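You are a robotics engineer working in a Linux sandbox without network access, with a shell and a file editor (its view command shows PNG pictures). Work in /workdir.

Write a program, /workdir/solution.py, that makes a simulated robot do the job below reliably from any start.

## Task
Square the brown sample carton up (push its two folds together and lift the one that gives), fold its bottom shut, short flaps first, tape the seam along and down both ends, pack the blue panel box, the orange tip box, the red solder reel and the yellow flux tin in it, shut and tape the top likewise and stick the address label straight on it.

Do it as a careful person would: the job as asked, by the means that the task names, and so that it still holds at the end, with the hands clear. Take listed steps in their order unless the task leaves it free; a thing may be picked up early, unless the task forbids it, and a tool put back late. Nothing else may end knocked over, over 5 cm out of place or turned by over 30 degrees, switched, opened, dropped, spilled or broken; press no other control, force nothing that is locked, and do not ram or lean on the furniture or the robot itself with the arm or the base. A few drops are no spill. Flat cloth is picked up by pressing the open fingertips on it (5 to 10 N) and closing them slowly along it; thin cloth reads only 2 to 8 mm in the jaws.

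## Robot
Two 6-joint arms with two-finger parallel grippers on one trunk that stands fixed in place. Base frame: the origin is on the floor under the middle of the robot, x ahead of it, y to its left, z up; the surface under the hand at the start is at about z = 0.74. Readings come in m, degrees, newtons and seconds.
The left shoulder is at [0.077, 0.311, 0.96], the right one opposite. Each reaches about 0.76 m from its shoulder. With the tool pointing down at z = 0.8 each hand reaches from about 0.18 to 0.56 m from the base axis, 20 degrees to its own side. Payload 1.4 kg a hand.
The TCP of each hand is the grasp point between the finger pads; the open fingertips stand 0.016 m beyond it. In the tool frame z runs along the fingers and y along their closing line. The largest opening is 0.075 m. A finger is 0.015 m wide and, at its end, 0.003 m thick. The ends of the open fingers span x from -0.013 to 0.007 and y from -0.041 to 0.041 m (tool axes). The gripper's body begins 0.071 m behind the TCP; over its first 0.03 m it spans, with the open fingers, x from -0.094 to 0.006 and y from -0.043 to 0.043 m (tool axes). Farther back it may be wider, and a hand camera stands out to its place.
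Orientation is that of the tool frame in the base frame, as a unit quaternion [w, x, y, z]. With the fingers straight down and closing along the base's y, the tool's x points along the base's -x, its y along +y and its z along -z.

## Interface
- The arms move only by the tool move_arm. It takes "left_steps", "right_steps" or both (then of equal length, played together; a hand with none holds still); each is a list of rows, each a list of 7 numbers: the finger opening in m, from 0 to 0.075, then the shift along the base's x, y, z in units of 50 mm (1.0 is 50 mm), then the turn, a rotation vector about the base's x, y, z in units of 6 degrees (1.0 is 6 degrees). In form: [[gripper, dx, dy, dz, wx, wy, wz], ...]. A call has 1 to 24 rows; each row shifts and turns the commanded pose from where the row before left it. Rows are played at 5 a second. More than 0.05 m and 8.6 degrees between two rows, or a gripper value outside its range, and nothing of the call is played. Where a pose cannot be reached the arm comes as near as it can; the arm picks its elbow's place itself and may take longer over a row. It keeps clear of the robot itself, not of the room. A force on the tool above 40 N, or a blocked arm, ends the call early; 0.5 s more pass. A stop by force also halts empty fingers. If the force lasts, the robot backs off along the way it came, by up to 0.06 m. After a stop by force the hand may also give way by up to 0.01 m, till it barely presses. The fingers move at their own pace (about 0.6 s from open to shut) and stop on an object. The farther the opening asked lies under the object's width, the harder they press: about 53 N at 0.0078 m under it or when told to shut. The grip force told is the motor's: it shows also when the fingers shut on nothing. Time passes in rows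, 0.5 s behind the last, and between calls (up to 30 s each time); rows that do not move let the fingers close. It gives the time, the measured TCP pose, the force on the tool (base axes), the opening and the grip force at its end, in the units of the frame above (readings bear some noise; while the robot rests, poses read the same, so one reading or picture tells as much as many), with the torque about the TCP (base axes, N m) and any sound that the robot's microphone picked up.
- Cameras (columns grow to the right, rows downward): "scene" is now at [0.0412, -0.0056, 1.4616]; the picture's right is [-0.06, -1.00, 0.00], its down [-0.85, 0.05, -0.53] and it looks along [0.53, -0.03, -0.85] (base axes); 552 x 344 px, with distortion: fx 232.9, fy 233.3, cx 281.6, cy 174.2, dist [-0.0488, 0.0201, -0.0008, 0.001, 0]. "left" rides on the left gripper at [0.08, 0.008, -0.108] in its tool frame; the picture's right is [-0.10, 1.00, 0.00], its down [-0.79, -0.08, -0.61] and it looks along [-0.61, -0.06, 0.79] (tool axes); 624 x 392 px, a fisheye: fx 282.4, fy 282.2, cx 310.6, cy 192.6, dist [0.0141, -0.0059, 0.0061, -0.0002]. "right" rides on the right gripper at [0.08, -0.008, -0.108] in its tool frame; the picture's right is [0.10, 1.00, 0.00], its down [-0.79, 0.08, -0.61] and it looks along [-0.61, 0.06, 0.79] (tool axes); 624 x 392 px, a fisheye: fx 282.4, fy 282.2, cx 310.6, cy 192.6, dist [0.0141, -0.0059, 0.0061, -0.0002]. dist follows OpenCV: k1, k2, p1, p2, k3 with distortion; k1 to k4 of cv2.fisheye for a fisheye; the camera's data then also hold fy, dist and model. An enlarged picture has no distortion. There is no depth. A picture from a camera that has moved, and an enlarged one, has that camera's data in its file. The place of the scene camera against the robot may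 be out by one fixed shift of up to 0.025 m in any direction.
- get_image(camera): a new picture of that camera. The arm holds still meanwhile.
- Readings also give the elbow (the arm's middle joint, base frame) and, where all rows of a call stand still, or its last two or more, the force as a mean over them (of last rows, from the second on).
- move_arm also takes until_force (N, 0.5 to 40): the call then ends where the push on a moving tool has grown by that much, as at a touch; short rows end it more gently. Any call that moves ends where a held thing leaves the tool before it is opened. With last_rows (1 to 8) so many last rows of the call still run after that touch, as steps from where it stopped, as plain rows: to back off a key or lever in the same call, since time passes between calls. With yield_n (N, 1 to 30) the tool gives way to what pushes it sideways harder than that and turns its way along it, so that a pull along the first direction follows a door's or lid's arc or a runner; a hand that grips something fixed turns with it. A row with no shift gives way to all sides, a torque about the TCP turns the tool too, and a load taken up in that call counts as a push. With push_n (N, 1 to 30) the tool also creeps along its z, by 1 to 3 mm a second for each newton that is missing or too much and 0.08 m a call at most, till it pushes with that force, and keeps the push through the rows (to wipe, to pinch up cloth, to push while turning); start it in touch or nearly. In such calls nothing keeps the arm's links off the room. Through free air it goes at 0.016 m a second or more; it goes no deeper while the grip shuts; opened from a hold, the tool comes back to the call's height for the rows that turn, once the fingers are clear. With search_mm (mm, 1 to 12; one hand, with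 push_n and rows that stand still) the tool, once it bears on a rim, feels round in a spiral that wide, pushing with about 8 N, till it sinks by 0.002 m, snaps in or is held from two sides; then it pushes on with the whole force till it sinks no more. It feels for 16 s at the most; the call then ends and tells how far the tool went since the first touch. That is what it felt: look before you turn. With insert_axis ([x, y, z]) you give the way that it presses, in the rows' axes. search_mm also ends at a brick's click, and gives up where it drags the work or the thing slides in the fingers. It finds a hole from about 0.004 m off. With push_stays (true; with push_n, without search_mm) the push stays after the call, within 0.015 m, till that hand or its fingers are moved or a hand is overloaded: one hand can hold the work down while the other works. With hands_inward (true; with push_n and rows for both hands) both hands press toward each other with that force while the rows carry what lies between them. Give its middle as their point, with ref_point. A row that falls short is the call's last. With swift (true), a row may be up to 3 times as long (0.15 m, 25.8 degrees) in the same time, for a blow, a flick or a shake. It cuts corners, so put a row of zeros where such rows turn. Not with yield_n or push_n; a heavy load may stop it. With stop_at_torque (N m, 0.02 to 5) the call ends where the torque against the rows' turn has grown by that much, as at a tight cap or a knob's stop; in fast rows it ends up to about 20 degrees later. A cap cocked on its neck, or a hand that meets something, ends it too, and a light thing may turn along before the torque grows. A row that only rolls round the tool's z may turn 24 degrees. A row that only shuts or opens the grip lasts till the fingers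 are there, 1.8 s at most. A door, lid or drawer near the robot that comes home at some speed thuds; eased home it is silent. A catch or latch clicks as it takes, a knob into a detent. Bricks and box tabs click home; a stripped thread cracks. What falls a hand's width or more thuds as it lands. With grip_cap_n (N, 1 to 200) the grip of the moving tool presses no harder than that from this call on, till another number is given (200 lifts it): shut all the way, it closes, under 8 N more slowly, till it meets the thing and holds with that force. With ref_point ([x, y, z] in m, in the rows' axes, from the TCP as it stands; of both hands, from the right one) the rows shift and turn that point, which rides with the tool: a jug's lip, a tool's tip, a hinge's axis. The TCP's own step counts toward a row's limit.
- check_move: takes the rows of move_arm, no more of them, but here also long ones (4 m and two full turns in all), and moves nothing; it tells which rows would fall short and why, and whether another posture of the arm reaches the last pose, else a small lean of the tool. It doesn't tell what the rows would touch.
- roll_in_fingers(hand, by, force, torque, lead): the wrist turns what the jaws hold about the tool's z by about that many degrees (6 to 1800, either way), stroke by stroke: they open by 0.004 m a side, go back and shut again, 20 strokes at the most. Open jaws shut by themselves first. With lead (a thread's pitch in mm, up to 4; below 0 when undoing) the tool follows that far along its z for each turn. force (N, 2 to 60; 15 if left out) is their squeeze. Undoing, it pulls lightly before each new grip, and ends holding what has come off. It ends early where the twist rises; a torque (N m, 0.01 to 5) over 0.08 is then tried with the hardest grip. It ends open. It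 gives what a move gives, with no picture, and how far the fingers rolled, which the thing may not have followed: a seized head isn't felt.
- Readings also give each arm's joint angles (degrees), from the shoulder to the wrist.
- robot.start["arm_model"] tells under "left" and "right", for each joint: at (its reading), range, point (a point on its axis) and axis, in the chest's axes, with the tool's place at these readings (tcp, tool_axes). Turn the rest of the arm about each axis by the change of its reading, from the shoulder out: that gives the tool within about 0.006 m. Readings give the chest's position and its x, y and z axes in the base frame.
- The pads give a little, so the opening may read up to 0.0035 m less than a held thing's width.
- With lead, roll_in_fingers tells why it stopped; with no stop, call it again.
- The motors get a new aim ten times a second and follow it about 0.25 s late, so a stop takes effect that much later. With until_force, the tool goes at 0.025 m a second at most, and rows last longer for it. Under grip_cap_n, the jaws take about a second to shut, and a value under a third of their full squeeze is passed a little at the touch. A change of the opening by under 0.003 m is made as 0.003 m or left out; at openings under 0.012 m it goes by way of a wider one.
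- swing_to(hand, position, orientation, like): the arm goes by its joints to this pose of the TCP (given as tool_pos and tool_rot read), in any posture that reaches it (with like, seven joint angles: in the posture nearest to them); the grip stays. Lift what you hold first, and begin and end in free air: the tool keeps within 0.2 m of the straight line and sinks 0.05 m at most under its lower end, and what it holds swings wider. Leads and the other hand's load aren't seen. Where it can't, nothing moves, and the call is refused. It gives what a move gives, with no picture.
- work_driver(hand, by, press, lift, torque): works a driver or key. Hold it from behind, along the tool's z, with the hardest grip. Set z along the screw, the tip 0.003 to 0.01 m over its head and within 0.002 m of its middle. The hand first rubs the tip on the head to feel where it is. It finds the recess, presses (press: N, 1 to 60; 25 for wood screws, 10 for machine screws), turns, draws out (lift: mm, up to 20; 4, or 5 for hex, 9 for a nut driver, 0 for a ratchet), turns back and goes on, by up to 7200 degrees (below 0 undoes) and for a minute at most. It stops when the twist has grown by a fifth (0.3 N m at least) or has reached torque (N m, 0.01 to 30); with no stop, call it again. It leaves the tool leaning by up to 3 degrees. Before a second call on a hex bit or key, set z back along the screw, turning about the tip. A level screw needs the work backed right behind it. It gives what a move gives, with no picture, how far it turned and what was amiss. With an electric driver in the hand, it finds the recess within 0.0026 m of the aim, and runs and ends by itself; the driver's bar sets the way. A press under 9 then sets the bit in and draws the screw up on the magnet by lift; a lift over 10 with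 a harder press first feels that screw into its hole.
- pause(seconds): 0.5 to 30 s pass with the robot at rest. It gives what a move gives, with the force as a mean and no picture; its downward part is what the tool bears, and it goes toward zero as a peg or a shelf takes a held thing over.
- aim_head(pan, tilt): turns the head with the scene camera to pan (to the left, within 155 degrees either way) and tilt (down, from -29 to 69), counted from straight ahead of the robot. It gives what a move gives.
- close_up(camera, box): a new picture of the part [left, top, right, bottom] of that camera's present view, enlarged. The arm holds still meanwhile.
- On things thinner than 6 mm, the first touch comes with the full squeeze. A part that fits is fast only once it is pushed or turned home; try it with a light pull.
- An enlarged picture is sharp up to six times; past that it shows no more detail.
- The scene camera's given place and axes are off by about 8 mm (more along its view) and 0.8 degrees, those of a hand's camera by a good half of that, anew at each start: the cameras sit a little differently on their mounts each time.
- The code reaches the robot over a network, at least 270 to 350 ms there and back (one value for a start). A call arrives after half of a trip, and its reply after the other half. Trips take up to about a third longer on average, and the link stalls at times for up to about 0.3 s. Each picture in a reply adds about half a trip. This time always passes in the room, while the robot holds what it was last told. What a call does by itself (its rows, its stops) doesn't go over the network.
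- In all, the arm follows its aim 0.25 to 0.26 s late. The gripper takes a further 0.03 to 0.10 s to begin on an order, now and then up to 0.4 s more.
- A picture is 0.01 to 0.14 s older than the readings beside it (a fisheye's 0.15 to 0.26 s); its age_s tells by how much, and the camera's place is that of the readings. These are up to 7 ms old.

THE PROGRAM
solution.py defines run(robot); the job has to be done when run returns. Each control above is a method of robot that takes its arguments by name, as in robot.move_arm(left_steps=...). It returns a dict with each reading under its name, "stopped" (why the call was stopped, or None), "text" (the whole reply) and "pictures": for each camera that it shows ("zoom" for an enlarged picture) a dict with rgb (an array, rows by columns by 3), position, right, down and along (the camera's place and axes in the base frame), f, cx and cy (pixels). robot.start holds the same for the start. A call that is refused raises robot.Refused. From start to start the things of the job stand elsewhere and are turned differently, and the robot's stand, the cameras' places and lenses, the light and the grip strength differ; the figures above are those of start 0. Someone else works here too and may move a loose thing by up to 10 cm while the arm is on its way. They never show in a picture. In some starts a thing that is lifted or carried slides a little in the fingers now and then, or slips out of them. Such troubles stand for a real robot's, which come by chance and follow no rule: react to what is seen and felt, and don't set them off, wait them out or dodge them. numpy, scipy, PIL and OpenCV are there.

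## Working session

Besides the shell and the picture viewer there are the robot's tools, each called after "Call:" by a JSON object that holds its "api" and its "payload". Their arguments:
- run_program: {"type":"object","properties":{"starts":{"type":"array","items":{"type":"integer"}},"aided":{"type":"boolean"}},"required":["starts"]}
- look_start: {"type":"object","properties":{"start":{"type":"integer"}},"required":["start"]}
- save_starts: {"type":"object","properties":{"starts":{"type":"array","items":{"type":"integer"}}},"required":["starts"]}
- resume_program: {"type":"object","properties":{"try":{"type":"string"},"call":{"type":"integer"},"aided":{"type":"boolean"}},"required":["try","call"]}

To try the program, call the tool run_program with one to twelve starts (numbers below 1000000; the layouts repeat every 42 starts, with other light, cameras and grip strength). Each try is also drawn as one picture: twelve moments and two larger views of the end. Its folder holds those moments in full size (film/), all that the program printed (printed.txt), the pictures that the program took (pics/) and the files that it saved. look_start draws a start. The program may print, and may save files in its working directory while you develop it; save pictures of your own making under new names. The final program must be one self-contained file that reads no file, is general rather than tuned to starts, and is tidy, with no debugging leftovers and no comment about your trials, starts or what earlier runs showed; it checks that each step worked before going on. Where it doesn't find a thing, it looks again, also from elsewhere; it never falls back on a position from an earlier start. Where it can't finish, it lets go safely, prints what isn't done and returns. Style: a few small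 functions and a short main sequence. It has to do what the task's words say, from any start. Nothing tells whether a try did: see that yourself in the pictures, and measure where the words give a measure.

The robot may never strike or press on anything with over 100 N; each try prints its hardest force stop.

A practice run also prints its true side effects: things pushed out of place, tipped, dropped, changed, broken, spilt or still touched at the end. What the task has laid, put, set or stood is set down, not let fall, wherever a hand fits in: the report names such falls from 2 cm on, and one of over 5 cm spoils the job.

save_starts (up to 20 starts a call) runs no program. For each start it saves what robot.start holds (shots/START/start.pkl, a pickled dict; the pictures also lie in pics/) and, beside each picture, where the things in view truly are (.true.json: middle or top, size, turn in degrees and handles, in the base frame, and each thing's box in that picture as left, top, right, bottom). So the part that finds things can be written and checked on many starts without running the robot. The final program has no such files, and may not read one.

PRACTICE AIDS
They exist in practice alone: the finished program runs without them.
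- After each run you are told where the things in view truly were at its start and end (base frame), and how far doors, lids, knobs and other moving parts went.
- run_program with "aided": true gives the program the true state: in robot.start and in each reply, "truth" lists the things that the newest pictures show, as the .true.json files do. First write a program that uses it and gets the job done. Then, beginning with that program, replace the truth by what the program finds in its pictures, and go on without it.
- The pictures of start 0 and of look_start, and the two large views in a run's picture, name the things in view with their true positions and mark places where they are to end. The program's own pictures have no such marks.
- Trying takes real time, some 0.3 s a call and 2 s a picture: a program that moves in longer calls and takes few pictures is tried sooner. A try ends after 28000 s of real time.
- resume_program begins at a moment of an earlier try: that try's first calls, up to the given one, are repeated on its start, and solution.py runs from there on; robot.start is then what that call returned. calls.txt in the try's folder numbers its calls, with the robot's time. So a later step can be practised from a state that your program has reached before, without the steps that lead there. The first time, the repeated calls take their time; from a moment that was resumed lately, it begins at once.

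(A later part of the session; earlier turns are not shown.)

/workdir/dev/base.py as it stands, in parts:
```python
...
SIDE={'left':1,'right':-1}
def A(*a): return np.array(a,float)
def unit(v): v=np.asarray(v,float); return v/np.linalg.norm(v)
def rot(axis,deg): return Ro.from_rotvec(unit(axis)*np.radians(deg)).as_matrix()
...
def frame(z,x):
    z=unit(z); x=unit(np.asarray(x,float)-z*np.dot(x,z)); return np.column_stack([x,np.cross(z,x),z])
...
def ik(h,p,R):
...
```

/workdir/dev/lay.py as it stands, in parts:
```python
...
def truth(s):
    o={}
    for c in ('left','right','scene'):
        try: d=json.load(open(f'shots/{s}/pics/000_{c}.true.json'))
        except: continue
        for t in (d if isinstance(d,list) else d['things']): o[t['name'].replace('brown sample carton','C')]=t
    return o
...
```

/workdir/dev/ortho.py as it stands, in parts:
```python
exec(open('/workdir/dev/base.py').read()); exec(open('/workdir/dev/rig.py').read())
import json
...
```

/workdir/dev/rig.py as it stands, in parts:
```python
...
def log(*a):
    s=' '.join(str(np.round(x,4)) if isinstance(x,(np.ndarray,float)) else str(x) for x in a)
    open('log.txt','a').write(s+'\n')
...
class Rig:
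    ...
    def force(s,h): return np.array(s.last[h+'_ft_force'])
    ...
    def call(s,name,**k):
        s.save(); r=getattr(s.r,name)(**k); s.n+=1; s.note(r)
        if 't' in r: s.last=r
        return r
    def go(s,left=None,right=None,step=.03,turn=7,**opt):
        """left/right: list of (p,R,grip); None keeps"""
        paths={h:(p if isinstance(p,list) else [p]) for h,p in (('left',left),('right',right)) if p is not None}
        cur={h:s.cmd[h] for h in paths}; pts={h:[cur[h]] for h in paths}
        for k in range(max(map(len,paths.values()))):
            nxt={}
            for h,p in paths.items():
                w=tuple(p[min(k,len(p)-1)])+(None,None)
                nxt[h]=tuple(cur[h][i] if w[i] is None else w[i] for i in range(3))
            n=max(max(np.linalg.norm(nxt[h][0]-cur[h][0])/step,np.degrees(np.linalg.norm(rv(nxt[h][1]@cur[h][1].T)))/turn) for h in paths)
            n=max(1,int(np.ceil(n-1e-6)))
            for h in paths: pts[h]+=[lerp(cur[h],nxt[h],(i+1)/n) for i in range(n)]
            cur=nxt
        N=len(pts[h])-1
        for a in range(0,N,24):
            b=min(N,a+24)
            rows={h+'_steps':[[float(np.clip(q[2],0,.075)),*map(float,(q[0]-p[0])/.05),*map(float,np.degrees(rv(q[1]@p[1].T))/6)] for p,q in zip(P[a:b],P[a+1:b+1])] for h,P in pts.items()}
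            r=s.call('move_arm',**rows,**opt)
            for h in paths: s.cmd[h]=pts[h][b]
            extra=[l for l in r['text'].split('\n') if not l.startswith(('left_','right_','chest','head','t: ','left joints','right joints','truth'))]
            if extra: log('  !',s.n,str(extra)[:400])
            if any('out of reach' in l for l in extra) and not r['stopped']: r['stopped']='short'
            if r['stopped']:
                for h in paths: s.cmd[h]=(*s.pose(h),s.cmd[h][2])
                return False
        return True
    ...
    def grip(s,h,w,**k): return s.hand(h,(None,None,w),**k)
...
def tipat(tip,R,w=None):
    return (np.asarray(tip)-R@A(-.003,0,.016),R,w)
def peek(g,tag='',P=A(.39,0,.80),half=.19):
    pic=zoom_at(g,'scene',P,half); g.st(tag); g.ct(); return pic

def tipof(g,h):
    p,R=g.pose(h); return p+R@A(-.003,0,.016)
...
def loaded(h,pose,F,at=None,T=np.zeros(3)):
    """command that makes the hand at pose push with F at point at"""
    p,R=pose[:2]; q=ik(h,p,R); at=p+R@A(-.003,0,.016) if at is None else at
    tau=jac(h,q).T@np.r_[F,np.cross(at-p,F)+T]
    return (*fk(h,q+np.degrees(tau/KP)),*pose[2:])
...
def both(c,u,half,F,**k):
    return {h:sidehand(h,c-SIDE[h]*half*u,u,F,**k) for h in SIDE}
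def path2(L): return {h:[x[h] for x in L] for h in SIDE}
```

Call:
{"api": "resume_program", "payload": {"try": "021_start0", "call": 111, "aided": true}}

```text
start 0: the program ran to its end; ended at 231 s after 16 calls; force stops 0; side effects: none; picture: runs/022_start0/film.png
truly, at the start (base frame, m): brown sample carton middle [0.383, 0.045, 0.742], turned -84.0 degrees; blue panel box middle [0.605, 0.133, 0.759], turned -42.0 degrees; brown sample carton inside top [0.341, 0.041, 0.818], turned -84.0 degrees; orange tip box middle [0.675, -0.425, 0.752], turned 100.0 degrees; red solder reel middle [0.546, 0.259, 0.756], turned 84.0 degrees; yellow flux tin middle [0.498, -0.507, 0.755], turned 174.0 degrees; address label middle [0.324, 0.3, 0.815], turned -103.0 degrees; label feeder middle [0.356, 0.293, 0.777], turned -103.0 degrees; red tape gun middle [0.419, -0.306, 0.769], turned 10.0 degrees; brown sample carton right bottom flap middle [0.32, -0.148, 0.744], turned to -0.0 degrees (shut 90.0, open 0.0); brown sample carton back bottom flap middle [0.313, -0.113, 0.751], turned to 0.0 degrees (shut 90.0, open 0.0); brown sample carton right wall middle [0.402, -0.139, 0.744], turned to 2.0 degrees (shut 90.0, open 0.0)
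truly, at the end (base frame, m): brown sample carton middle [0.339, -0.099, 0.864], turned -82.0 degrees; blue panel box middle [0.605, 0.133, 0.759], turned -42.0 degrees; brown sample carton inside top [0.415, -0.088, 0.906], turned -82.0 degrees; orange tip box middle [0.675, -0.425, 0.752], turned 100.0 degrees; red solder reel middle [0.546, 0.259, 0.756], turned 84.0 degrees; yellow flux tin middle [0.498, -0.507, 0.755], turned 174.0 degrees; address label middle [0.324, 0.3, 0.815], turned -103.0 degrees; brown sample carton right bottom flap middle [0.429, -0.171, 0.931], turned to 53.4 degrees (shut 90.0, open 0.0); brown sample carton left bottom flap middle [0.4, 0.018, 0.946], turned to 2.9 degrees (shut 90.0, open 0.0); brown sample carton front bottom flap middle [0.339, -0.099, 0.95], turned to 0.1 degrees (shut 90.0, open 0.0); brown sample carton back bottom flap middle [0.493, -0.084, 0.95], turned to -1.4 degrees (shut 90.0, open 0.0); brown sample carton right wall middle [0.432, -0.202, 0.864], turned to 87.3 degrees (shut 90.0, open 0.0); brown sample carton left wall middle [0.4, 0.019, 0.864], turned to 87.3 degrees (shut 90.0, open 0.0); brown sample carton back wall middle [0.492, -0.084, 0.864], turned to 92.7 degrees (shut 90.0, open 0.0); brown sample carton right top flap middle [0.431, -0.202, 0.782], turned to 0.1 degrees (shut 90.0, open 0.0); brown sample carton left top flap middle [0.4, 0.019, 0.782], turned to 0.0 degrees (shut 90.0, open 0.0)
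truly, parts that move: brown sample carton right bottom flap turns from 90 (shut) to 0 (open) degrees: -0 at the start, -0 to 113.3 on the way, 53.4 at the end; brown sample carton back bottom flap turns from 90 (shut) to 0 (open) degrees: 0 at the start, -5 to 0 on the way, -1.4 at the end; brown sample carton right wall turns from 90 (shut) to 0 (open) degrees: 2 at the start, 2 to 87.3 on the way, 87.3 at the end; brown sample carton right top flap turns from 90 (shut) to 0 (open) degrees: 0.1 at the start, 0.1 to 0.1 on the way, 0.1 at the end; brown sample carton back wall turns from 90 (shut) to 0 (open) degrees: 93.4 at the start, 92.7 to 98.5 on the way, 92.7 at the end; brown sample carton back top flap turns from 90 (shut) to 0 (open) degrees: 0 at the start, 0 to 0 on the way, 0 at the end; brown sample carton left wall turns from 90 (shut) to 0 (open) degrees: 86.6 at the start, 81.5 to 87.3 on the way, 87.3 at the end; brown sample carton front bottom flap turns from 90 (shut) to 0 (open) degrees: 0.1 at the start, 0.1 to 0.1 on the way, 0.1 at the end
```

```bash
cd /workdir && cat $(dev/last)/log.txt; dev/v 4 400
```

```text
left [28.6494 13.2859 93.251  48.7153 88.1271 34.0207] [ 0.3515 -0.2293 -0.9077]
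right [16.1142  9.7867 97.306  49.6451 81.1113 18.3061] [ 0.332   0.2567 -0.9077]
#114 t=189.6 in90 L [0.4082 0.0652 0.9426] e [10 38 16] F [ 2 10  9] w 0.0 R [ 0.4096 -0.1304  0.9466] e [  6 -26  20] F [-2 -9 10] w 0.0
    C [0.343, -0.032, 0.864] -88.0 90 [0.22, 0.096, 0.004] bbf=-4 bw=98 fbf=0 lbf=15 ltf=0 lw=81 rbf=43 rtf=0 rw=81
#116 t=192.7 out L [0.3943 0.0671 0.9673] e [-3  2 -3] F [0 0 1] w 0.0 R [ 0.4031 -0.1461  0.9637] e [-2 -4 -7] F [ 0 -1 -1] w 0.0
    C [0.33, -0.042, 0.866] -84.0 90 [0.22, 0.096, 0.004] bbf=-1 bw=97 fbf=0 lbf=4 ltf=0 lw=82 rbf=23 rtf=0 rw=82
#118 t=197.1 in120 L [0.4196 0.0588 0.9248] e [21 28 23] F [ 1  8 13] w 0.0 R [ 0.4218 -0.1228  0.9342] e [ 18 -14  33] F [-2 -7 13] w 0.0
    C [0.354, -0.053, 0.863] -84.0 91 [0.22, 0.096, 0.004] bbf=-5 bw=93 fbf=0 lbf=12 ltf=0 lw=86 rbf=75 rtf=0 rw=86
#120 t=200.3 out L [0.3968 0.0614 0.9711] e [ 0 -3  0] F [ 1 -1  1] w 0.0 R [ 0.4045 -0.1425  0.9661] e [-1 -1 -5] F [ 1  1 -1] w 0.0
    C [0.331, -0.072, 0.864] -81.0 90 [0.22, 0.096, 0.004] bbf=-1 bw=93 fbf=0 lbf=3 ltf=0 lw=86 rbf=44 rtf=0 rw=86
#122 t=204.7 in145 L [0.4095 0.0463 0.9231] e [12  2 39] F [-2  5 16] w 0.0 R [ 0.4145 -0.1194  0.9011] e [10  2 17] F [1 0 4] w 0.0
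    C [0.346, -0.075, 0.864] -82.0 90 [0.22, 0.096, 0.004] bbf=-1 bw=92 fbf=0 lbf=2 ltf=0 lw=87 rbf=113 rtf=0 rw=87
#124 t=207.8 out L [0.3967 0.0616 0.9707] e [ 0 -3  0] F [ 1 -2 -1] w 0.0 R [ 0.4042 -0.1414  0.9647] e [-1  0 -6] F [-1  0 -2] w 0.0
    C [0.339, -0.099, 0.864] -82.0 90 [0.22, 0.096, 0.004] bbf=-1 bw=92 fbf=0 lbf=2 ltf=0 lw=87 rbf=54 rtf=0 rw=87
#127 t=230.6 wait L [0.3941 0.1006 1.0369] e [-1 -2 -2] F [ 0  0 -1] w 0.0 R [ 0.4066 -0.1809  1.036 ] e [ 0 -1 -3] F [ 0 -1 -1] w 0.0
    C [0.339, -0.099, 0.864] -82.0 90 [0.22, 0.096, 0.004] bbf=-1 bw=92 fbf=0 lbf=2 ltf=0 lw=87 rbf=53 rtf=0 rw=87
```

View /workdir/view/a.png

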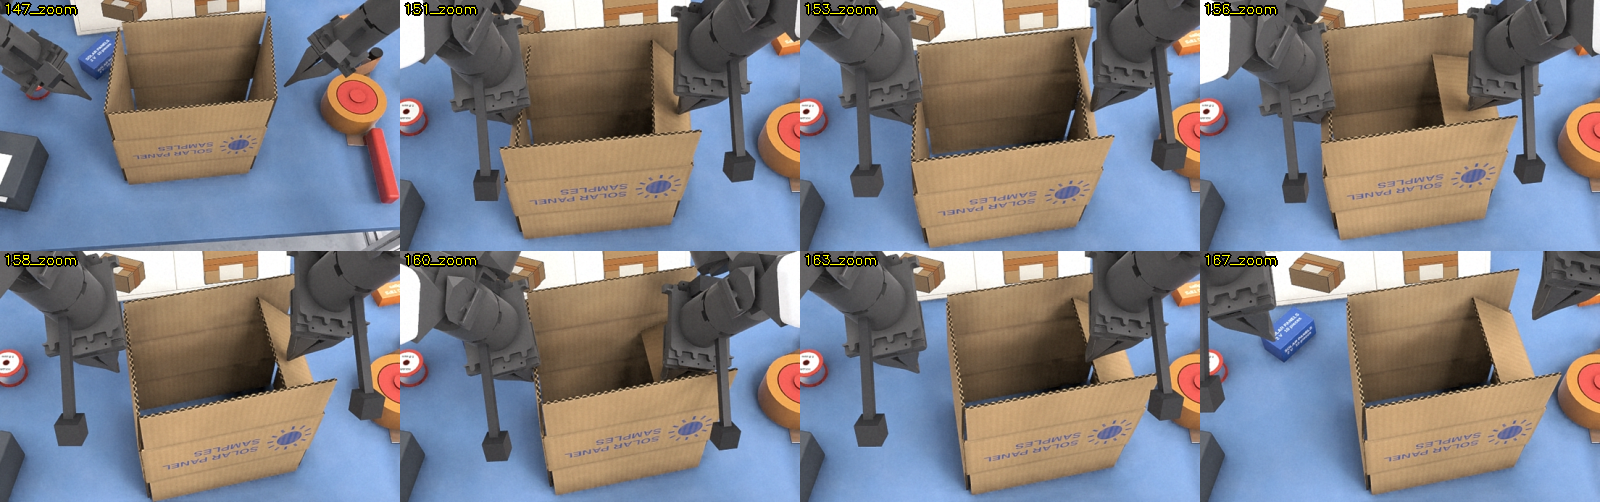

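```bash
cd /workdir && cat >> dev/rig.py <<'E'
def stand(g):
    """standing carton: centre on table, u (to the right wall), v"""
    T=g.truth; a,b=A(*T['C left wall']['centre']),A(*T['C right wall']['centre'])
    c=(a+b)/2; c[2]=.74; u=unit((b-a)*A(1,1,0)); return c,u,np.cross(Z,u)
def vee(H,u,th,F,off=0,w=.03):
    v=np.cross(Z,u); t=np.radians(th); e=H+.152*(np.cos(t)*u+np.sin(t)*Z); b=np.cos(t/2)*u+np.sin(t/2)*Z
    return loaded('right',tipat(e-b*((w/2)/np.tan(t/2)-off),rot(v,min(55,90-th/2))@frame(-Z,-v),w),F)
def through(g,tries=4,**k):
    """go on after stops for a lost hold"""
    for i in range(tries):
        if g.go(**k): return True
        for h in SIDE:
            if isinstance(k.get(h),list): k[h]=k[h][min(g.done,len(k[h])-1):]
E
python3 - <<'E'
s=open('/workdir/dev/rig.py').read()
s=s.replace("for h in paths}; pts={h:[cur[h]] for h in paths}","for h in paths}; pts={h:[cur[h]] for h in paths}; way=[]")
s=s.replace("            cur=nxt\n","            cur=nxt; way+=[k]*n\n")
s=s.replace("            if r['stopped']:\n                for h in paths","            if r['stopped']:\n                import re; m=re.search(r'row (\\d+)',r['text']); s.done=way[min(N-1,a+(int(m[1])-1 if m else 0))]\n                for h in paths")
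open('/workdir/dev/rig.py','w').write(s)
E
cat > dev/e12.py <<'E'
def run(robot):
    g=Rig(robot)
    u=-Y; v=X; P=A(.37,-.05,.86)
    c=A(.345,-.062,.74); H=c+.11*u+.002*Z-.01*v
    g.call('pause',seconds=25)
    through(g,right=[vee(H-.02*u,u,t,-Z*f) for t,f in ((135,2),(120,2),(110,1),(100,1),(92,0))]+[vee(H-.02*u,u,92,0*Z,.05)],step=.008); peek(g,'off',P)
    c,u,v=stand(g); c=c-.036*v+.0785*Z
    g.go(**path2([both(c+.12*Z,u,.16,0),both(c,u,.14,0)]))
    u2=rot(Z,-45)@X; e=A(.41,-.03,.9)
    L=[both(c,u,.113,0),both(c,u,.113,4),both(A(c[0],c[1],.90),u,.113,4),both(A(c[0]+.02,c[1],.925),u,.113,4),both(A(c[0]+.05,c[1],.94),u,.113,4)]
    L+=[both(A(c[0]+.05,c[1],.94)*(1-t)+t*(e+.03*Z),unit(u*(1-t)+t*u2),.113,4) for t in (.33,.66,1)]+[both(e,u2,.113,4)]
    g.go(**path2(L),step=.008,turn=3); peek(g,'set',P,.2)
    g.go(**path2([both(e,u2,.113,0),both(e,u2,.15,0),both(e+.13*Z,u2,.17,0)]),step=.008); peek(g,'off',P,.2)
    c,u,v=stand(g); log(c,u); g.mem['c']=c,u
    R=rot(u,15)@frame(-Z,-v)
    g.go(left=[tipat(c-.112*u+.27*Z,R,.04),tipat(c-.112*u+.20*Z,R,.04)]); g.grip('left',0)
    g.go(left=loaded('left',tipat(c-.112*u+.20*Z,R,0),-8*Z+2*u)); peek(g,'pinched',P,.2)
    def fl(a,M,r=.06,lean=15):
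        n=-u; t=np.radians(a); R=rot(np.cross(Z,n),-lean)@rot(u,20)@frame(-Z,-v); nn=np.cos(t)*n-np.sin(t)*Z
        return loaded('right',tipat(c+.1685*Z-.112*n+r*(np.sin(t)*n+np.cos(t)*Z)-.005*nn-.005*v,R,0),nn*M/r)
    g.go(right=[fl(-25,0),fl(-5,0)])
    for a,M in ((10,.1),(25,.15),(45,.15),(70,.15),(90,.15),(115,.15),(140,.15),(150,.2),(110,.05),(90,0),(50,0)):
        g.go(right=fl(a,M,.06 if a<100 else .05),step=.008); peek(g,'a%d'%a,P,.2); log('   tip',(tipof(g,'right')-A(*g.truth['C right bottom flap']['pivot']))@np.array([u,v,Z]).T,'F',g.force('right')@np.array([u,v,Z]).T)
E
dev/state 20 90 && dev/mk dev/_state.py dev/e12.py
```

```text
10:50:52
```

Call:
{"api": "resume_program", "payload": {"try": "020_start0", "call": 90, "aided": true}}

```text
start 0: the program crashed; ended at 185 s after 5 calls; force stops 0; side effects: none; picture: runs/023_start0/film.png
truly, at the start (base frame, m): brown sample carton middle [0.383, 0.045, 0.742], turned -84.0 degrees; blue panel box middle [0.605, 0.133, 0.759], turned -42.0 degrees; brown sample carton inside top [0.341, 0.041, 0.818], turned -84.0 degrees; orange tip box middle [0.675, -0.425, 0.752], turned 100.0 degrees; red solder reel middle [0.546, 0.259, 0.756], turned 84.0 degrees; yellow flux tin middle [0.498, -0.507, 0.755], turned 174.0 degrees; address label middle [0.324, 0.3, 0.815], turned -103.0 degrees; label feeder middle [0.356, 0.293, 0.777], turned -103.0 degrees; red tape gun middle [0.419, -0.306, 0.769], turned 10.0 degrees; brown sample carton right bottom flap middle [0.32, -0.148, 0.744], turned to -0.0 degrees (shut 90.0, open 0.0); brown sample carton back bottom flap middle [0.313, -0.113, 0.751], turned to 0.0 degrees (shut 90.0, open 0.0); brown sample carton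 right wall middle [0.402, -0.139, 0.744], turned to 2.0 degrees (shut 90.0, open 0.0)
truly, at the end (base frame, m): brown sample carton middle [0.342, -0.051, 0.742], turned -91.0 degrees; blue panel box middle [0.605, 0.133, 0.759], turned -42.0 degrees; brown sample carton inside top [0.3, -0.051, 0.818], turned -91.0 degrees; orange tip box middle [0.675, -0.425, 0.752], turned 100.0 degrees; red solder reel middle [0.546, 0.259, 0.756], turned 84.0 degrees; address label middle [0.324, 0.3, 0.815], turned -103.0 degrees; brown sample carton left wall middle [0.343, 0.064, 0.819], turned to 92.8 degrees (shut 90.0, open 0.0); brown sample carton right wall middle [0.341, -0.16, 0.819], turned to 92.8 degrees (shut 90.0, open 0.0); brown sample carton left bottom flap middle [0.261, 0.065, 0.819], turned to 0.0 degrees (shut 90.0, open 0.0); brown sample carton right bottom flap middle [0.259, -0.159, 0.818], turned to 0.1 degrees (shut 90.0, open 0.0); brown sample carton right top flap middle [0.424, -0.16, 0.818], turned to 0.1 degrees (shut 90.0, open 0.0); brown sample carton left top flap middle [0.426, 0.063, 0.819], turned to 0.0 degrees (shut 90.0, open 0.0); brown sample carton back wall middle [0.342, -0.044, 0.895], turned to 87.2 degrees (shut 90.0, open 0.0); brown sample carton back bottom flap middle [0.256, -0.043, 0.895], turned to 0.0 degrees (shut 90.0, open 0.0); brown sample carton front bottom flap middle [0.256, -0.051, 0.742], turned to 0.1 degrees (shut 90.0, open 0.0); brown sample carton back top flap middle [0.429, -0.045, 0.895], turned to 0.0 degrees (shut 90.0, open 0.0)
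truly, parts that move: brown sample carton right bottom flap turns from 90 (shut) to 0 (open) degrees: -0 at the start, -0 to 0.1 on the way, 0.1 at the end; brown sample carton back bottom flap turns from 90 (shut) to 0 (open) degrees: 0 at the start, 0 to 0 on the way, 0 at the end; brown sample carton right wall turns from 90 (shut) to 0 (open) degrees: 2 at the start, 2 to 135 on the way, 92.8 at the end; brown sample carton left wall turns from 90 (shut) to 0 (open) degrees: 56.9 at the start, 56.8 to 135 on the way, 92.8 at the end; brown sample carton left bottom flap turns from 90 (shut) to 0 (open) degrees: 0.1 at the start, 0 to 0.1 on the way, 0 at the end; brown sample carton left top flap turns from 90 (shut) to 0 (open) degrees: 0 at the start, 0 to 0 on the way, 0 at the end; brown sample carton front bottom flap turns from 90 (shut) to 0 (open) degrees: 0.1 at the start, 0.1 to 0.1 on the way, 0.1 at the end; brown sample carton right top flap turns from 90 (shut) to 0 (open) degrees: 0.1 at the start, 0.1 to 0.1 on the way, 0.1 at the end
Traceback (most recent call last):
  File "solution.py", line 226, in run
    L+=[both(A(c[0]+.05,c[1],.94)*(1-t)+t*(e+.03*Z),unit(u*(1-t)+t*u2),.113,4) for t in (.33,.66,1)]+[both(e,u2,.113,4)]
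        ~~~~^^^^^^^^^^^^^^^^^^^^^^^^^^^^^^^^^^^^^^^^^^^^^^^^^^^^^^^^^^^^^^^^^^
  File "solution.py", line 200, in both
    return {h:sidehand(h,c-SIDE[h]*half*u,u,F,**k) for h in SIDE}
              ~~~~~~~~^^^^^^^^^^^^^^^^^^^^^^^^^^^^
  File "solution.py", line 198, in sidehand
    return loaded(h,(P-R@CORNER,R,0),F*n+Fx,P)
  File "solution.py", line 157, in loaded
    tau=jac(h,q).T@np.r_[F,np.cross(at-p,F)+T]
        ~~~^^^^^
  File "solution.py", line 150, in jac
    p,R=fk(h,q); J=np.zeros((6,6))
        ~~^^^^^
  File "solution.py", line 17, in fk
    s=SIDE[h]; q=list(q)
                 ~~~~^^^
TypeError: 'NoneType' object is not iterable
```

```bash
cd /workdir && cat $(dev/last)/log.txt | cut -c1-170; dev/v 4 400
```

```text
#94 t=181.1 off L [0.3312 0.2548 0.9556] e [-1 -2  1] F [-1  0  0] w 0.0 R [ 0.3297 -0.1854  0.9246] e [-2 -3 -6] F [-2  2 -1] w 0.03
    C [0.342, -0.051, 0.742] -91.0 0 [0.22, 0.096, 0.004] bbf=0 btf=0 bw=87 fbf=0 lw=92 rbf=0 rtf=0 rw=92
```

View /workdir/view/a.png

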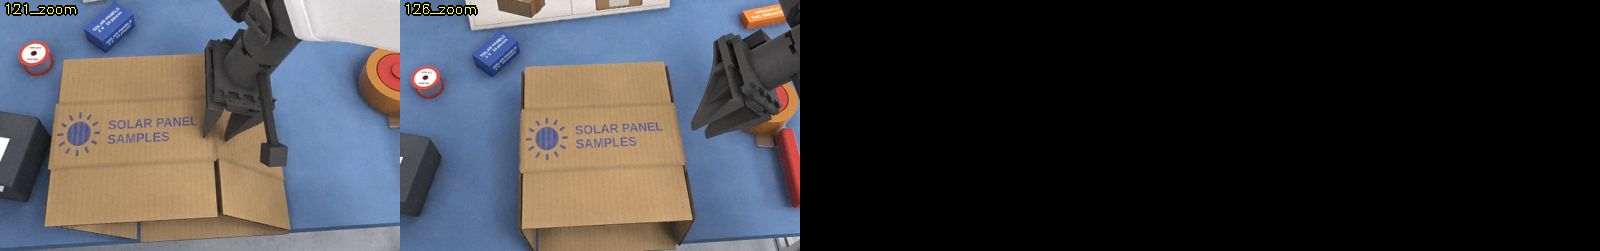

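```bash
cd /workdir && python3 - <<'E'
s=open('dev/e12.py').read()
s=s.replace("""    g.call('pause',seconds=25)
    through(g,right=[vee(H-.02*u,u,t,-Z*f) for t,f in ((135,2),(120,2),(110,1),(100,1),(92,0))]+[vee(H-.02*u,u,92,0*Z,.05)],step=.008); peek(g,'off',P)
""","""    peek(g,'off',P)
""").replace("u2=rot(Z,-45)@X; e=A(.41,-.03,.9)","u2=-Y; e=A(.39,-.02,.9)")
open('dev/e12.py','w').write(s)
E
dev/state 23 94 && dev/mk dev/_state.py dev/e12.py
```

```text
10:52:21
```

Call:
{"api": "resume_program", "payload": {"try": "023_start0", "call": 94, "aided": true}}

```text
start 0: the program ran to its end; ended at 235 s after 34 calls; force stops 0; side effects: so carton left bottom is still touched; picture: runs/024_start0/film.png
truly, at the start (base frame, m): brown sample carton middle [0.383, 0.045, 0.742], turned -84.0 degrees; blue panel box middle [0.605, 0.133, 0.759], turned -42.0 degrees; brown sample carton inside top [0.341, 0.041, 0.818], turned -84.0 degrees; orange tip box middle [0.675, -0.425, 0.752], turned 100.0 degrees; red solder reel middle [0.546, 0.259, 0.756], turned 84.0 degrees; yellow flux tin middle [0.498, -0.507, 0.755], turned 174.0 degrees; address label middle [0.324, 0.3, 0.815], turned -103.0 degrees; label feeder middle [0.356, 0.293, 0.777], turned -103.0 degrees; red tape gun middle [0.419, -0.306, 0.769], turned 10.0 degrees; brown sample carton right bottom flap middle [0.32, -0.148, 0.744], turned to -0.0 degrees (shut 90.0, open 0.0); brown sample carton back bottom flap middle [0.313, -0.113, 0.751], turned to 0.0 degrees (shut 90.0, open 0.0); brown sample carton right wall middle [0.402, -0.139, 0.744], turned to 2.0 degrees (shut 90.0, open 0.0)
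truly, at the end (base frame, m): brown sample carton middle [0.312, -0.022, 0.864], turned -90.0 degrees; brown sample carton inside top [0.389, -0.022, 0.906], turned -90.0 degrees; orange tip box middle [0.675, -0.425, 0.752], turned 100.0 degrees; red solder reel middle [0.546, 0.259, 0.756], turned 84.0 degrees; yellow flux tin middle [0.498, -0.507, 0.755], turned 174.0 degrees; address label middle [0.324, 0.3, 0.815], turned -103.0 degrees; brown sample carton left bottom flap middle [0.388, 0.089, 0.946], turned to 1.0 degrees (shut 90.0, open 0.0); brown sample carton right bottom flap middle [0.389, -0.096, 0.912], turned to 84.2 degrees (shut 90.0, open 0.0); brown sample carton left wall middle [0.388, 0.09, 0.864], turned to 89.6 degrees (shut 90.0, open 0.0); brown sample carton front bottom flap middle [0.312, -0.022, 0.95], turned to 0.1 degrees (shut 90.0, open 0.0); brown sample carton right wall middle [0.389, -0.134, 0.864], turned to 89.6 degrees (shut 90.0, open 0.0); brown sample carton back bottom flap middle [0.465, -0.022, 0.95], turned to 0.0 degrees (shut 90.0, open 0.0); brown sample carton back wall middle [0.465, -0.022, 0.864], turned to 90.4 degrees (shut 90.0, open 0.0); brown sample carton left top flap middle [0.388, 0.09, 0.782], turned to 0.0 degrees (shut 90.0, open 0.0); brown sample carton right top flap middle [0.389, -0.134, 0.782], turned to 0.1 degrees (shut 90.0, open 0.0); brown sample carton front top flap middle [0.312, -0.022, 0.778], turned to 0.7 degrees (shut 90.0, open 0.0)
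truly, parts that move: brown sample carton right bottom flap turns from 90 (shut) to 0 (open) degrees: -0 at the start, -0 to 147.8 on the way, 84.2 at the end; brown sample carton back bottom flap turns from 90 (shut) to 0 (open) degrees: 0 at the start, 0 to 0 on the way, 0 at the end; brown sample carton right wall turns from 90 (shut) to 0 (open) degrees: 2 at the start, 2 to 135 on the way, 89.6 at the end; brown sample carton back wall turns from 90 (shut) to 0 (open) degrees: 45 at the start, 45 to 90.6 on the way, 90.4 at the end; brown sample carton right top flap turns from 90 (shut) to 0 (open) degrees: 0.1 at the start, 0.1 to 0.1 on the way, 0.1 at the end; brown sample carton front bottom flap turns from 90 (shut) to 0 (open) degrees: 0.1 at the start, 0.1 to 0.1 on the way, 0.1 at the end; brown sample carton back top flap turns from 90 (shut) to 0 (open) degrees: 0 at the start, 0 to 0.2 on the way, 0.2 at the end; brown sample carton left wall turns from 90 (shut) to 0 (open) degrees: 135 at the start, 89.4 to 135 on the way, 89.6 at the end
```

```bash
cd /workdir && cat $(dev/last)/log.txt | cut -c1-170; dev/v 4 400
```

```text
#95 t=181.4 off L [0.3312 0.2548 0.9556] e [-1 -2  1] F [ 0  0 -1] w 0.0 R [ 0.3297 -0.1853  0.9247] e [-2 -3 -6] F [ 0  0 -1] w 0.03
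    C [0.342, -0.051, 0.742] -91.0 0 [0.22, 0.096, 0.004] bbf=0 btf=0 bw=87 fbf=0 lbf=0 lw=92 rbf=0 rtf=0 rw=92
#99 t=194.5 set L [0.3923 0.1004 0.9138] e [-1  9 -4] F [-1  3  0] w 0.0 R [ 0.3923 -0.1452  0.9104] e [  0 -13  -7] F [ 0 -4 -1] w 0.0
    C [0.312, -0.025, 0.866] -90.0 90 [0.22, 0.096, 0.004] bbf=0 btf=0 bw=88 fbf=0 lbf=0 ltf=0 lw=91 rbf=0 rtf=0 rw=91
#101 t=200.9 off L [0.392  0.1604 1.0394] e [-2 -1 -1] F [-1  0  0] w 0.0 R [ 0.3914 -0.2042  1.0363] e [-2 -3 -4] F [-2  0 -2] w 0.0
    C [0.311, -0.025, 0.864] -90.0 90 [0.22, 0.096, 0.004] bbf=0 bw=88 fbf=0 lbf=0 ltf=0 lw=91 rbf=0 rtf=0 rw=91
[ 0.388 -0.023  0.74 ] [ 0. -1.  0.]
#105 t=207.1 pinched L [0.379  0.0851 0.9524] e [ 6  2 17] F [-3  2  4] w 0.0026 R [ 0.3915 -0.2043  1.0364] e [-2 -3 -4] F [0 1 0] w 0.0
    C [0.311, -0.021, 0.864] -90.0 90 [0.22, 0.096, 0.004] bbf=0 btf=0 bw=89 fbf=0 ftf=0 lbf=1 ltf=0 lw=90 rbf=0 rw=90
#108 t=212.0 a10 L [0.3789 0.0849 0.9525] e [ 6  1 17] F [1 1 6] w 0.0026 R [ 0.372  -0.1345  0.9779] e [-3 -9 -6] F [-1 -1  0] w 0.0
    C [0.311, -0.021, 0.864] -90.0 90 [0.22, 0.096, 0.004] bbf=0 bw=89 fbf=0 ftf=0 lbf=1 ltf=0 lw=90 rbf=3 rtf=0 rw=90
   tip [-0.0021 -0.0068  0.0563] F [ 1.  -0.6  0. ]
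#110 t=214.0 a25 L [0.3789 0.085  0.9525] e [ 6  1 17] F [1 1 6] w 0.0026 R [ 0.3727 -0.1255  0.976 ] e [ -1 -17  -3] F [-1 -4  1] w 0.0
    C [0.311, -0.021, 0.864] -90.0 90 [0.22, 0.096, 0.004] bbf=0 bw=90 fbf=0 ftf=0 lbf=1 ltf=0 lw=89 rbf=12 rtf=0 rw=89
   tip [-0.0107 -0.007   0.0544] F [ 4.5 -1.3  1.1]
#112 t=216.0 a45 L [0.3789 0.085  0.9525] e [ 6  1 17] F [1 1 6] w 0.0026 R [ 0.3733 -0.1114  0.9681] e [  2 -17   3] F [-2 -4  4] w 0.0
    C [0.312, -0.021, 0.864] -90.0 90 [0.22, 0.096, 0.004] bbf=0 bw=90 fbf=0 ftf=0 lbf=1 ltf=0 lw=89 rbf=30 rtf=0 rw=89
   tip [-0.0246 -0.0073  0.0465] F [ 4.2 -2.4  3.5]
#114 t=218.2 a70 L [0.3789 0.085  0.9525] e [ 6  1 17] F [-1  1  6] w 0.0026 R [ 0.3736 -0.0912  0.9465] e [ 4 -7  6] F [ 0 -2  4] w 0.0
    C [0.312, -0.021, 0.864] -90.0 90 [0.22, 0.096, 0.004] bbf=0 bw=90 fbf=0 ftf=0 lbf=1 ltf=0 lw=89 rbf=65 rtf=0 rw=89
   tip [-0.045  -0.007   0.0249] F [1.7 0.2 4.1]
#116 t=220.3 a90 L [0.3789 0.0849 0.9525] e [ 6  1 17] F [-1  1  7] w 0.0026 R [ 0.3736 -0.0862  0.9245] e [ 5 -3  6] F [-2 -3  2] w 0.0
    C [0.312, -0.021, 0.864] -90.0 90 [0.22, 0.096, 0.004] bbf=0 bw=90 fbf=0 ftf=0 lbf=1 ltf=0 lw=89 rbf=93 rtf=0 rw=89
   tip [-0.0499 -0.0071  0.0028] F [ 2.9 -2.5  2.4]
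#118 t=222.4 a115 L [0.3789 0.0849 0.9525] e [ 6  1 17] F [0 2 7] w 0.0026 R [ 0.3745 -0.0942  0.9035] e [8 9 9] F [-2 -1  3] w 0.0
    C [0.312, -0.021, 0.864] -90.0 90 [0.22, 0.096, 0.004] bbf=0 bw=90 fbf=0 ftf=0 lbf=1 ltf=0 lw=89 rbf=119 rtf=0 rw=89
   tip [-0.042  -0.0062 -0.0181] F [ 0.8 -2.2  3.2]
#120 t=224.4 a140 L [0.3789 0.0849 0.9525] e [ 6  1 17] F [0 3 6] w 0.0026 R [ 0.375  -0.106   0.8855] e [ 8 12  9] F [0 1 2] w 0.0
    C [0.312, -0.021, 0.864] -90.0 90 [0.22, 0.096, 0.004] bbf=0 btf=0 bw=90 fbf=0 ftf=0 lbf=1 lw=89 rbf=145 rtf=0 rw=89
   tip [-0.0302 -0.0056 -0.0361] F [-0.8 -0.1  2.1]
#122 t=226.2 a150 L [0.379  0.0845 0.9524] e [ 6  1 17] F [0 2 6] w 0.0026 R [ 0.3751 -0.1082  0.8828] e [ 9 23 14] F [1 6 8] w 0.0
    C [0.312, -0.021, 0.864] -90.0 90 [0.22, 0.096, 0.004] bbf=0 btf=0 bw=90 fbf=0 ftf=0 lbf=1 lw=89 rbf=147 rtf=0 rw=89
   tip [-0.0281 -0.0055 -0.0388] F [-5.9  0.6  7.8]
#124 t=229.0 a110 L [0.379  0.0841 0.9524] e [ 6  1 17] F [0 2 6] w 0.0026 R [ 0.3733 -0.0917  0.9042] e [ 1  2 -2] F [1 0 0] w 0.0
    C [0.312, -0.022, 0.864] -90.0 90 [0.22, 0.096, 0.004] bbf=0 bw=90 fbf=0 ftf=0 lbf=1 ltf=0 lw=89 rbf=118 rtf=0 rw=89
   tip [-0.0458 -0.0075 -0.0175] F [-0.4  0.7 -0.3]
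#126 t=231.3 a90 L [0.379  0.0841 0.9524] e [ 6  1 17] F [0 1 6] w 0.0026 R [ 0.3731 -0.083   0.9231] e [-2 -4 -4] F [2 0 2] w 0.0
    C [0.312, -0.022, 0.864] -90.0 90 [0.22, 0.096, 0.004] bbf=0 bw=90 fbf=0 ftf=0 lbf=1 ltf=0 lw=89 rbf=96 rtf=0 rw=89
   tip [-0.0543 -0.0077  0.0014] F [-0.3  2.1  1.5]
#128 t=233.9 a50 L [0.379  0.0841 0.9524] e [ 6  1 17] F [-1  2  7] w 0.0026 R [ 0.3725 -0.0987  0.9561] e [-2 -3 -8] F [ 0  0 -1] w 0.0
    C [0.312, -0.022, 0.864] -90.0 90 [0.22, 0.096, 0.004] bbf=0 bw=90 fbf=0 ftf=0 lbf=1 ltf=0 lw=89 rbf=84 rtf=0 rw=89
   tip [-0.0385 -0.0083  0.0344] F [ 0.   0.1 -1.4]
```

View /workdir/view/a.png

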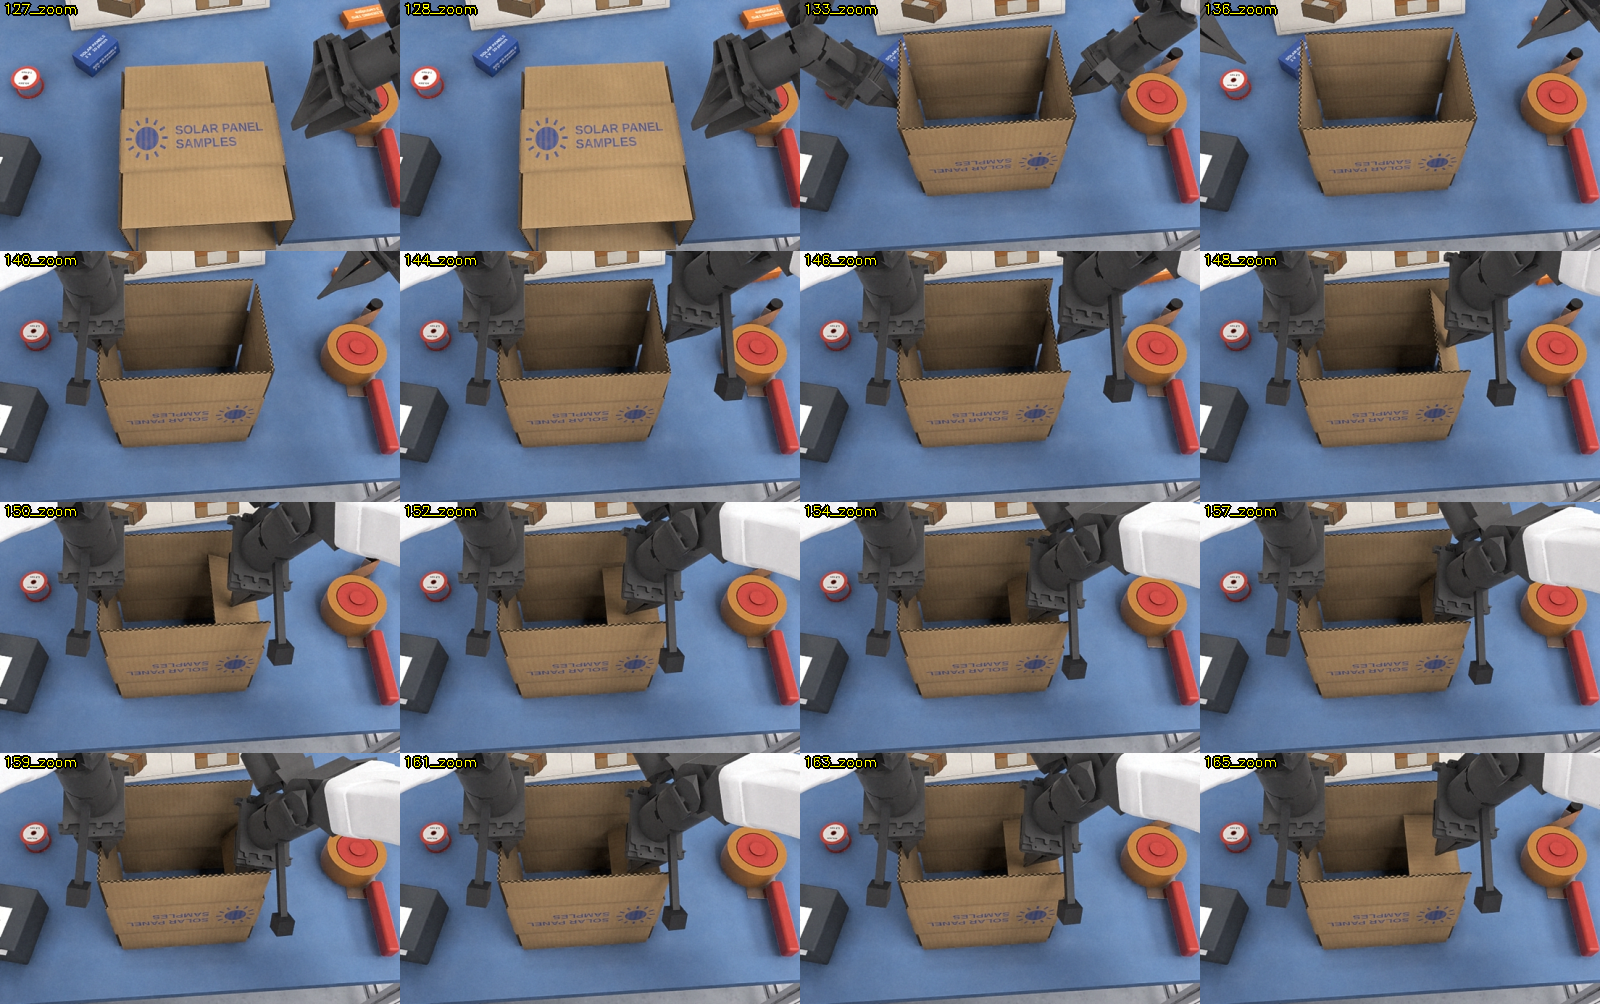

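```bash
cd /workdir && cat >> dev/rig.py <<'E'
def crease(a): return np.interp(a,[-5,10,35,90,140],[0,.26,.26,.17,.13])
def shortf(c,u,zh,a,r,k=1,lean=15,inpl=1.5,off=0):
    o={}; v=np.cross(Z,u)
    for h,s in SIDE.items():
        n=s*u; t=np.radians(a); R=rot(np.cross(Z,n),-lean)@rot(u,20)@frame(-Z,-v); nn=np.cos(t)*n-np.sin(t)*Z; e=np.sin(t)*n+np.cos(t)*Z
        o[h]=loaded(h,tipat(A(*c[:2],zh)-.112*n+r*e-(.005+off)*nn-.005*v,R,0),k*(nn*crease(a)/r-e*inpl*(a>5)*(a<80)))
    return o
def longf(c,u,zh,a,r,k=1,lean=30,inpl=2,off=0,near='right',dy=.015):
    o={}; v=np.cross(Z,u)
    for h,s in SIDE.items():
        n=v if h==near else -v; t=np.radians(a); R=rot(v,-s*lean)@rot(u,25)@frame(-Z,-v); nn=np.cos(t)*n-np.sin(t)*Z; e=np.sin(t)*n+np.cos(t)*Z
        o[h]=loaded(h,tipat(A(*c[:2],zh)-.0765*n+r*e-(.004+.008*np.cos(t)+off)*nn-s*dy*u,R,0),k*(nn*1.5*crease(a)/r-e*inpl*(a>5)*(a<80)))
    return o
E
cat > dev/e13.py <<'E'
def run(robot):
    g=Rig(robot); P=A(.39,-.02,.88)
    c=A(.388,-.023,.74); u=-Y; zh=.9085
    S=lambda a,r=.058,**k: shortf(c,u,zh,a,r,**k)
    g.go(**path2([S(0,.058,k=0,off=.025),S(0,.058,k=0)]),step=.01)
    for L in ([10,20,30],[45,60],[75,90],[105,120,135,142]):
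        g.go(**path2([S(a,.058 if a<100 else .052) for a in L]),step=.008); peek(g,'s%d'%L[-1],P,.17)
    g.call('pause',seconds=8)
    g.go(**path2([S(a,.05,k=0) for a in (130,110,90,60)]+[S(10,.13,k=0)]),step=.012); peek(g,'out',P,.17)
    c,u,v=stand(g); zh=.9125
    Lf=lambda a,r=.056,**k: longf(c,u,zh,a,r,**k)
    for h,p in Lf(0).items(): log(h,ik(h,*p[:2]))
    g.go(**path2([Lf(0,.12,k=0,off=.03),Lf(0,k=0,off=.03),Lf(0,k=0)]),step=.015); peek(g,'l0',P,.17)
    for L in ([10,20,30],[45,60],[75,90,95]):
        g.go(**path2([Lf(a) for a in L]),step=.008); peek(g,'l%d'%L[-1],P,.17)
    g.call('pause',seconds=20)
    g.go(**path2([Lf(a,k=0) for a in (80,60,40,20)]+[Lf(0,.14,k=0,off=.02)]),step=.012); peek(g,'out',P,.17)
E
dev/state 24 101 && dev/mk dev/_state.py dev/e13.py
```

```text
10:54:29
```

Call:
{"api": "resume_program", "payload": {"try": "024_start0", "call": 101, "aided": true}}

```text
start 0: the program ran to its end; ended at 269 s after 23 calls; force stops 0; side effects: none; picture: runs/025_start0/film.png
truly, at the start (base frame, m): brown sample carton middle [0.383, 0.045, 0.742], turned -84.0 degrees; blue panel box middle [0.605, 0.133, 0.759], turned -42.0 degrees; brown sample carton inside top [0.341, 0.041, 0.818], turned -84.0 degrees; orange tip box middle [0.675, -0.425, 0.752], turned 100.0 degrees; red solder reel middle [0.546, 0.259, 0.756], turned 84.0 degrees; yellow flux tin middle [0.498, -0.507, 0.755], turned 174.0 degrees; address label middle [0.324, 0.3, 0.815], turned -103.0 degrees; label feeder middle [0.356, 0.293, 0.777], turned -103.0 degrees; red tape gun middle [0.419, -0.306, 0.769], turned 10.0 degrees; brown sample carton right bottom flap middle [0.32, -0.148, 0.744], turned to -0.0 degrees (shut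 90.0, open 0.0); brown sample carton back bottom flap middle [0.313, -0.113, 0.751], turned to 0.0 degrees (shut 90.0, open 0.0); brown sample carton right wall middle [0.402, -0.139, 0.744], turned to 2.0 degrees (shut 90.0, open 0.0)
truly, at the end (base frame, m): brown sample carton middle [0.355, -0.03, 0.864], turned -73.0 degrees; blue panel box middle [0.605, 0.133, 0.759], turned -42.0 degrees; brown sample carton inside top [0.428, -0.008, 0.906], turned -73.0 degrees; orange tip box middle [0.675, -0.425, 0.752], turned 100.0 degrees; red solder reel middle [0.546, 0.259, 0.756], turned 84.0 degrees; yellow flux tin middle [0.498, -0.507, 0.755], turned 174.0 degrees; address label middle [0.324, 0.3, 0.815], turned -103.0 degrees; brown sample carton back bottom flap middle [0.476, 0.0, 0.937], turned to 48.6 degrees (shut 90.0, open 0.0); brown sample carton front bottom flap middle [0.363, -0.028, 0.949], turned to 13.0 degrees (shut 90.0, open 0.0); brown sample carton right bottom flap middle [0.453, -0.081, 0.908], turned to 89.5 degrees (shut 90.0, open 0.0); brown sample carton left bottom flap middle [0.406, 0.059, 0.909], turned to 88.8 degrees (shut 90.0, open 0.0); brown sample carton back wall middle [0.504, 0.009, 0.863], turned to 92.6 degrees (shut 90.0, open 0.0); brown sample carton left wall middle [0.396, 0.096, 0.864], turned to 87.4 degrees (shut 90.0, open 0.0); brown sample carton back top flap middle [0.498, 0.007, 0.777], turned to 8.7 degrees (shut 90.0, open 0.0); brown sample carton front top flap middle [0.351, -0.031, 0.778], turned to -5.0 degrees (shut 90.0, open 0.0); brown sample carton right top flap middle [0.462, -0.118, 0.781], turned to -0.4 degrees (shut 90.0, open 0.0)
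truly, parts that move: brown sample carton right bottom flap turns from 90 (shut) to 0 (open) degrees: -0 at the start, -0 to 143.6 on the way, 89.5 at the end; brown sample carton back bottom flap turns from 90 (shut) to 0 (open) degrees: 0 at the start, 0 to 85.1 on the way, 48.6 at the end; brown sample carton right wall turns from 90 (shut) to 0 (open) degrees: 2 at the start, 2 to 135 on the way, 87.4 at the end; brown sample carton back wall turns from 90 (shut) to 0 (open) degrees: 45 at the start, 45 to 92.6 on the way, 92.6 at the end; brown sample carton right top flap turns from 90 (shut) to 0 (open) degrees: 0.1 at the start, -0.4 to 0.1 on the way, -0.4 at the end; brown sample carton front bottom flap turns from 90 (shut) to 0 (open) degrees: 0.1 at the start, 0.1 to 26.5 on the way, 13 at the end; brown sample carton back top flap turns from 90 (shut) to 0 (open) degrees: 0 at the start, 0 to 19.4 on the way, 8.7 at the end; brown sample carton left wall turns from 90 (shut) to 0 (open) degrees: 135 at the start, 87.4 to 135 on the way, 87.4 at the end
```

```bash
cd /workdir && cat $(dev/last)/log.txt | cut -c1-170; dev/v 4 400
```

```text
#104 t=207.2 s30 L [0.3713 0.0749 0.9734] e [ 2 17  6] F [-1  6  2] w 0.0 R [ 0.3702 -0.1244  0.9701] e [  2 -20   2] F [ 3 -5  4] w 0.0
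    C [0.311, -0.025, 0.864] -90.0 90 [0.22, 0.096, 0.004] bbf=0 bw=89 fbf=0 ftf=0 lbf=16 ltf=0 lw=91 rbf=17 rtf=0 rw=90
#106 t=209.3 s60 L [0.3718 0.0572 0.9559] e [ 6  7 14] F [0 2 6] w 0.0 R [ 0.3707 -0.1028  0.9514] e [ 5 -8  9] F [ 0 -4  4] w 0.0
    C [0.311, -0.025, 0.864] -90.0 90 [0.22, 0.096, 0.004] bbf=0 bw=89 fbf=0 ftf=0 lbf=49 ltf=0 lw=90 rbf=54 rtf=0 rw=90
#108 t=211.5 s90 L [0.372  0.0454 0.9291] e [ 4  4 13] F [-3  5  5] w 0.0 R [ 0.3703 -0.0933  0.9243] e [ 3 -7  7] F [ 0 -3  5] w 0.0
    C [0.312, -0.025, 0.864] -90.0 90 [0.22, 0.096, 0.004] bbf=0 bw=89 fbf=0 ftf=0 lbf=90 ltf=0 lw=90 rbf=94 rtf=0 rw=90
#110 t=214.5 s142 L [0.3755 0.0543 0.8902] e [  7 -17  16] F [ 0 -2  3] w 0.0 R [ 0.3742 -0.1044  0.8838] e [ 6 11  8] F [0 2 2] w 0.0
    C [0.312, -0.025, 0.864] -90.0 90 [0.22, 0.096, 0.004] bbf=0 bw=89 fbf=0 ftf=0 lbf=139 ltf=0 lw=90 rbf=142 rtf=0 rw=90
#113 t=228.5 out L [0.3732 0.075  1.0511] e [-2  0  0] F [-2  2 -2] w 0.0 R [ 0.3725 -0.1245  1.0486] e [-2 -4 -2] F [-1  0 -2] w 0.0
    C [0.312, -0.024, 0.864] -90.0 90 [0.22, 0.096, 0.004] bbf=0 bw=89 fbf=0 ftf=0 lbf=84 ltf=0 lw=90 rbf=86 rtf=0 rw=90
left [30.4471 26.8146 79.5115 39.4949 77.8092 40.0446]
right [ 40.1116 -11.5512 122.7179  28.2243  87.9987  48.9294]
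#115 t=233.3 l0 L [ 0.4698 -0.0023  0.9799] e [2 0 0] F [ 4 -1  2] w 0.0 R [ 0.2863 -0.0491  0.9752] e [-4 -4 -5] F [-3 -2 -2] w 0.0
    C [0.302, -0.025, 0.864] -86.0 90 [0.22, 0.096, 0.004] bbf=0 btf=0 bw=92 fbf=1 ftf=0 lbf=84 lw=87 rbf=86 rtf=0 rw=87
#117 t=237.3 l30 L [0.4351 0.0012 0.9721] e [45 -9 33] F [ 7 -1  5] w 0.0 R [ 0.3102 -0.0581  0.9614] e [-26   1  -3] F [-7 -2  3] w 0.0
    C [0.305, -0.039, 0.864] -79.0 90 [0.22, 0.096, 0.004] bbf=22 btf=0 bw=91 fbf=16 ftf=0 lbf=85 lw=88 rbf=86 rtf=0 rw=88
#119 t=240.0 l60 L [0.4326 0.001  0.9686] e [ 47 -15  46] F [9 0 6] w 0.0 R [ 0.313  -0.0608  0.9397] e [-23   1   7] F [-7 -3  7] w 0.0
    C [0.311, -0.039, 0.864] -78.0 90 [0.22, 0.096, 0.004] bbf=30 btf=4 bw=91 fbf=24 ftf=-2 lbf=85 lw=88 rbf=86 rtf=0 rw=88
#121 t=242.6 l95 L [0.4397 0.0028 0.9515] e [52 -9 53] F [4 2 7] w 0.0 R [ 0.3328 -0.0514  0.9324] e [-9  7 32] F [-8 -6 19] w 0.0
    C [0.332, -0.031, 0.861] -79.0 91 [0.22, 0.096, 0.004] bbf=56 btf=19 bw=91 fbf=26 ftf=-15 lbf=86 ltf=0 lw=88 rbf=88 rw=88
#124 t=268.4 out L [ 0.4854 -0.0032  1.0652] e [-2 -1  1] F [-4  2 -2] w 0.0 R [ 0.2701 -0.0475  1.0563] e [ 0 -3 -8] F [ 0  0 -1] w 0.0
    C [0.355, -0.03, 0.864] -73.0 90 [0.22, 0.096, 0.004] bbf=48 btf=8 bw=92 fbf=13 ftf=-5 lbf=88 lw=87 rbf=89 rtf=0 rw=87
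```

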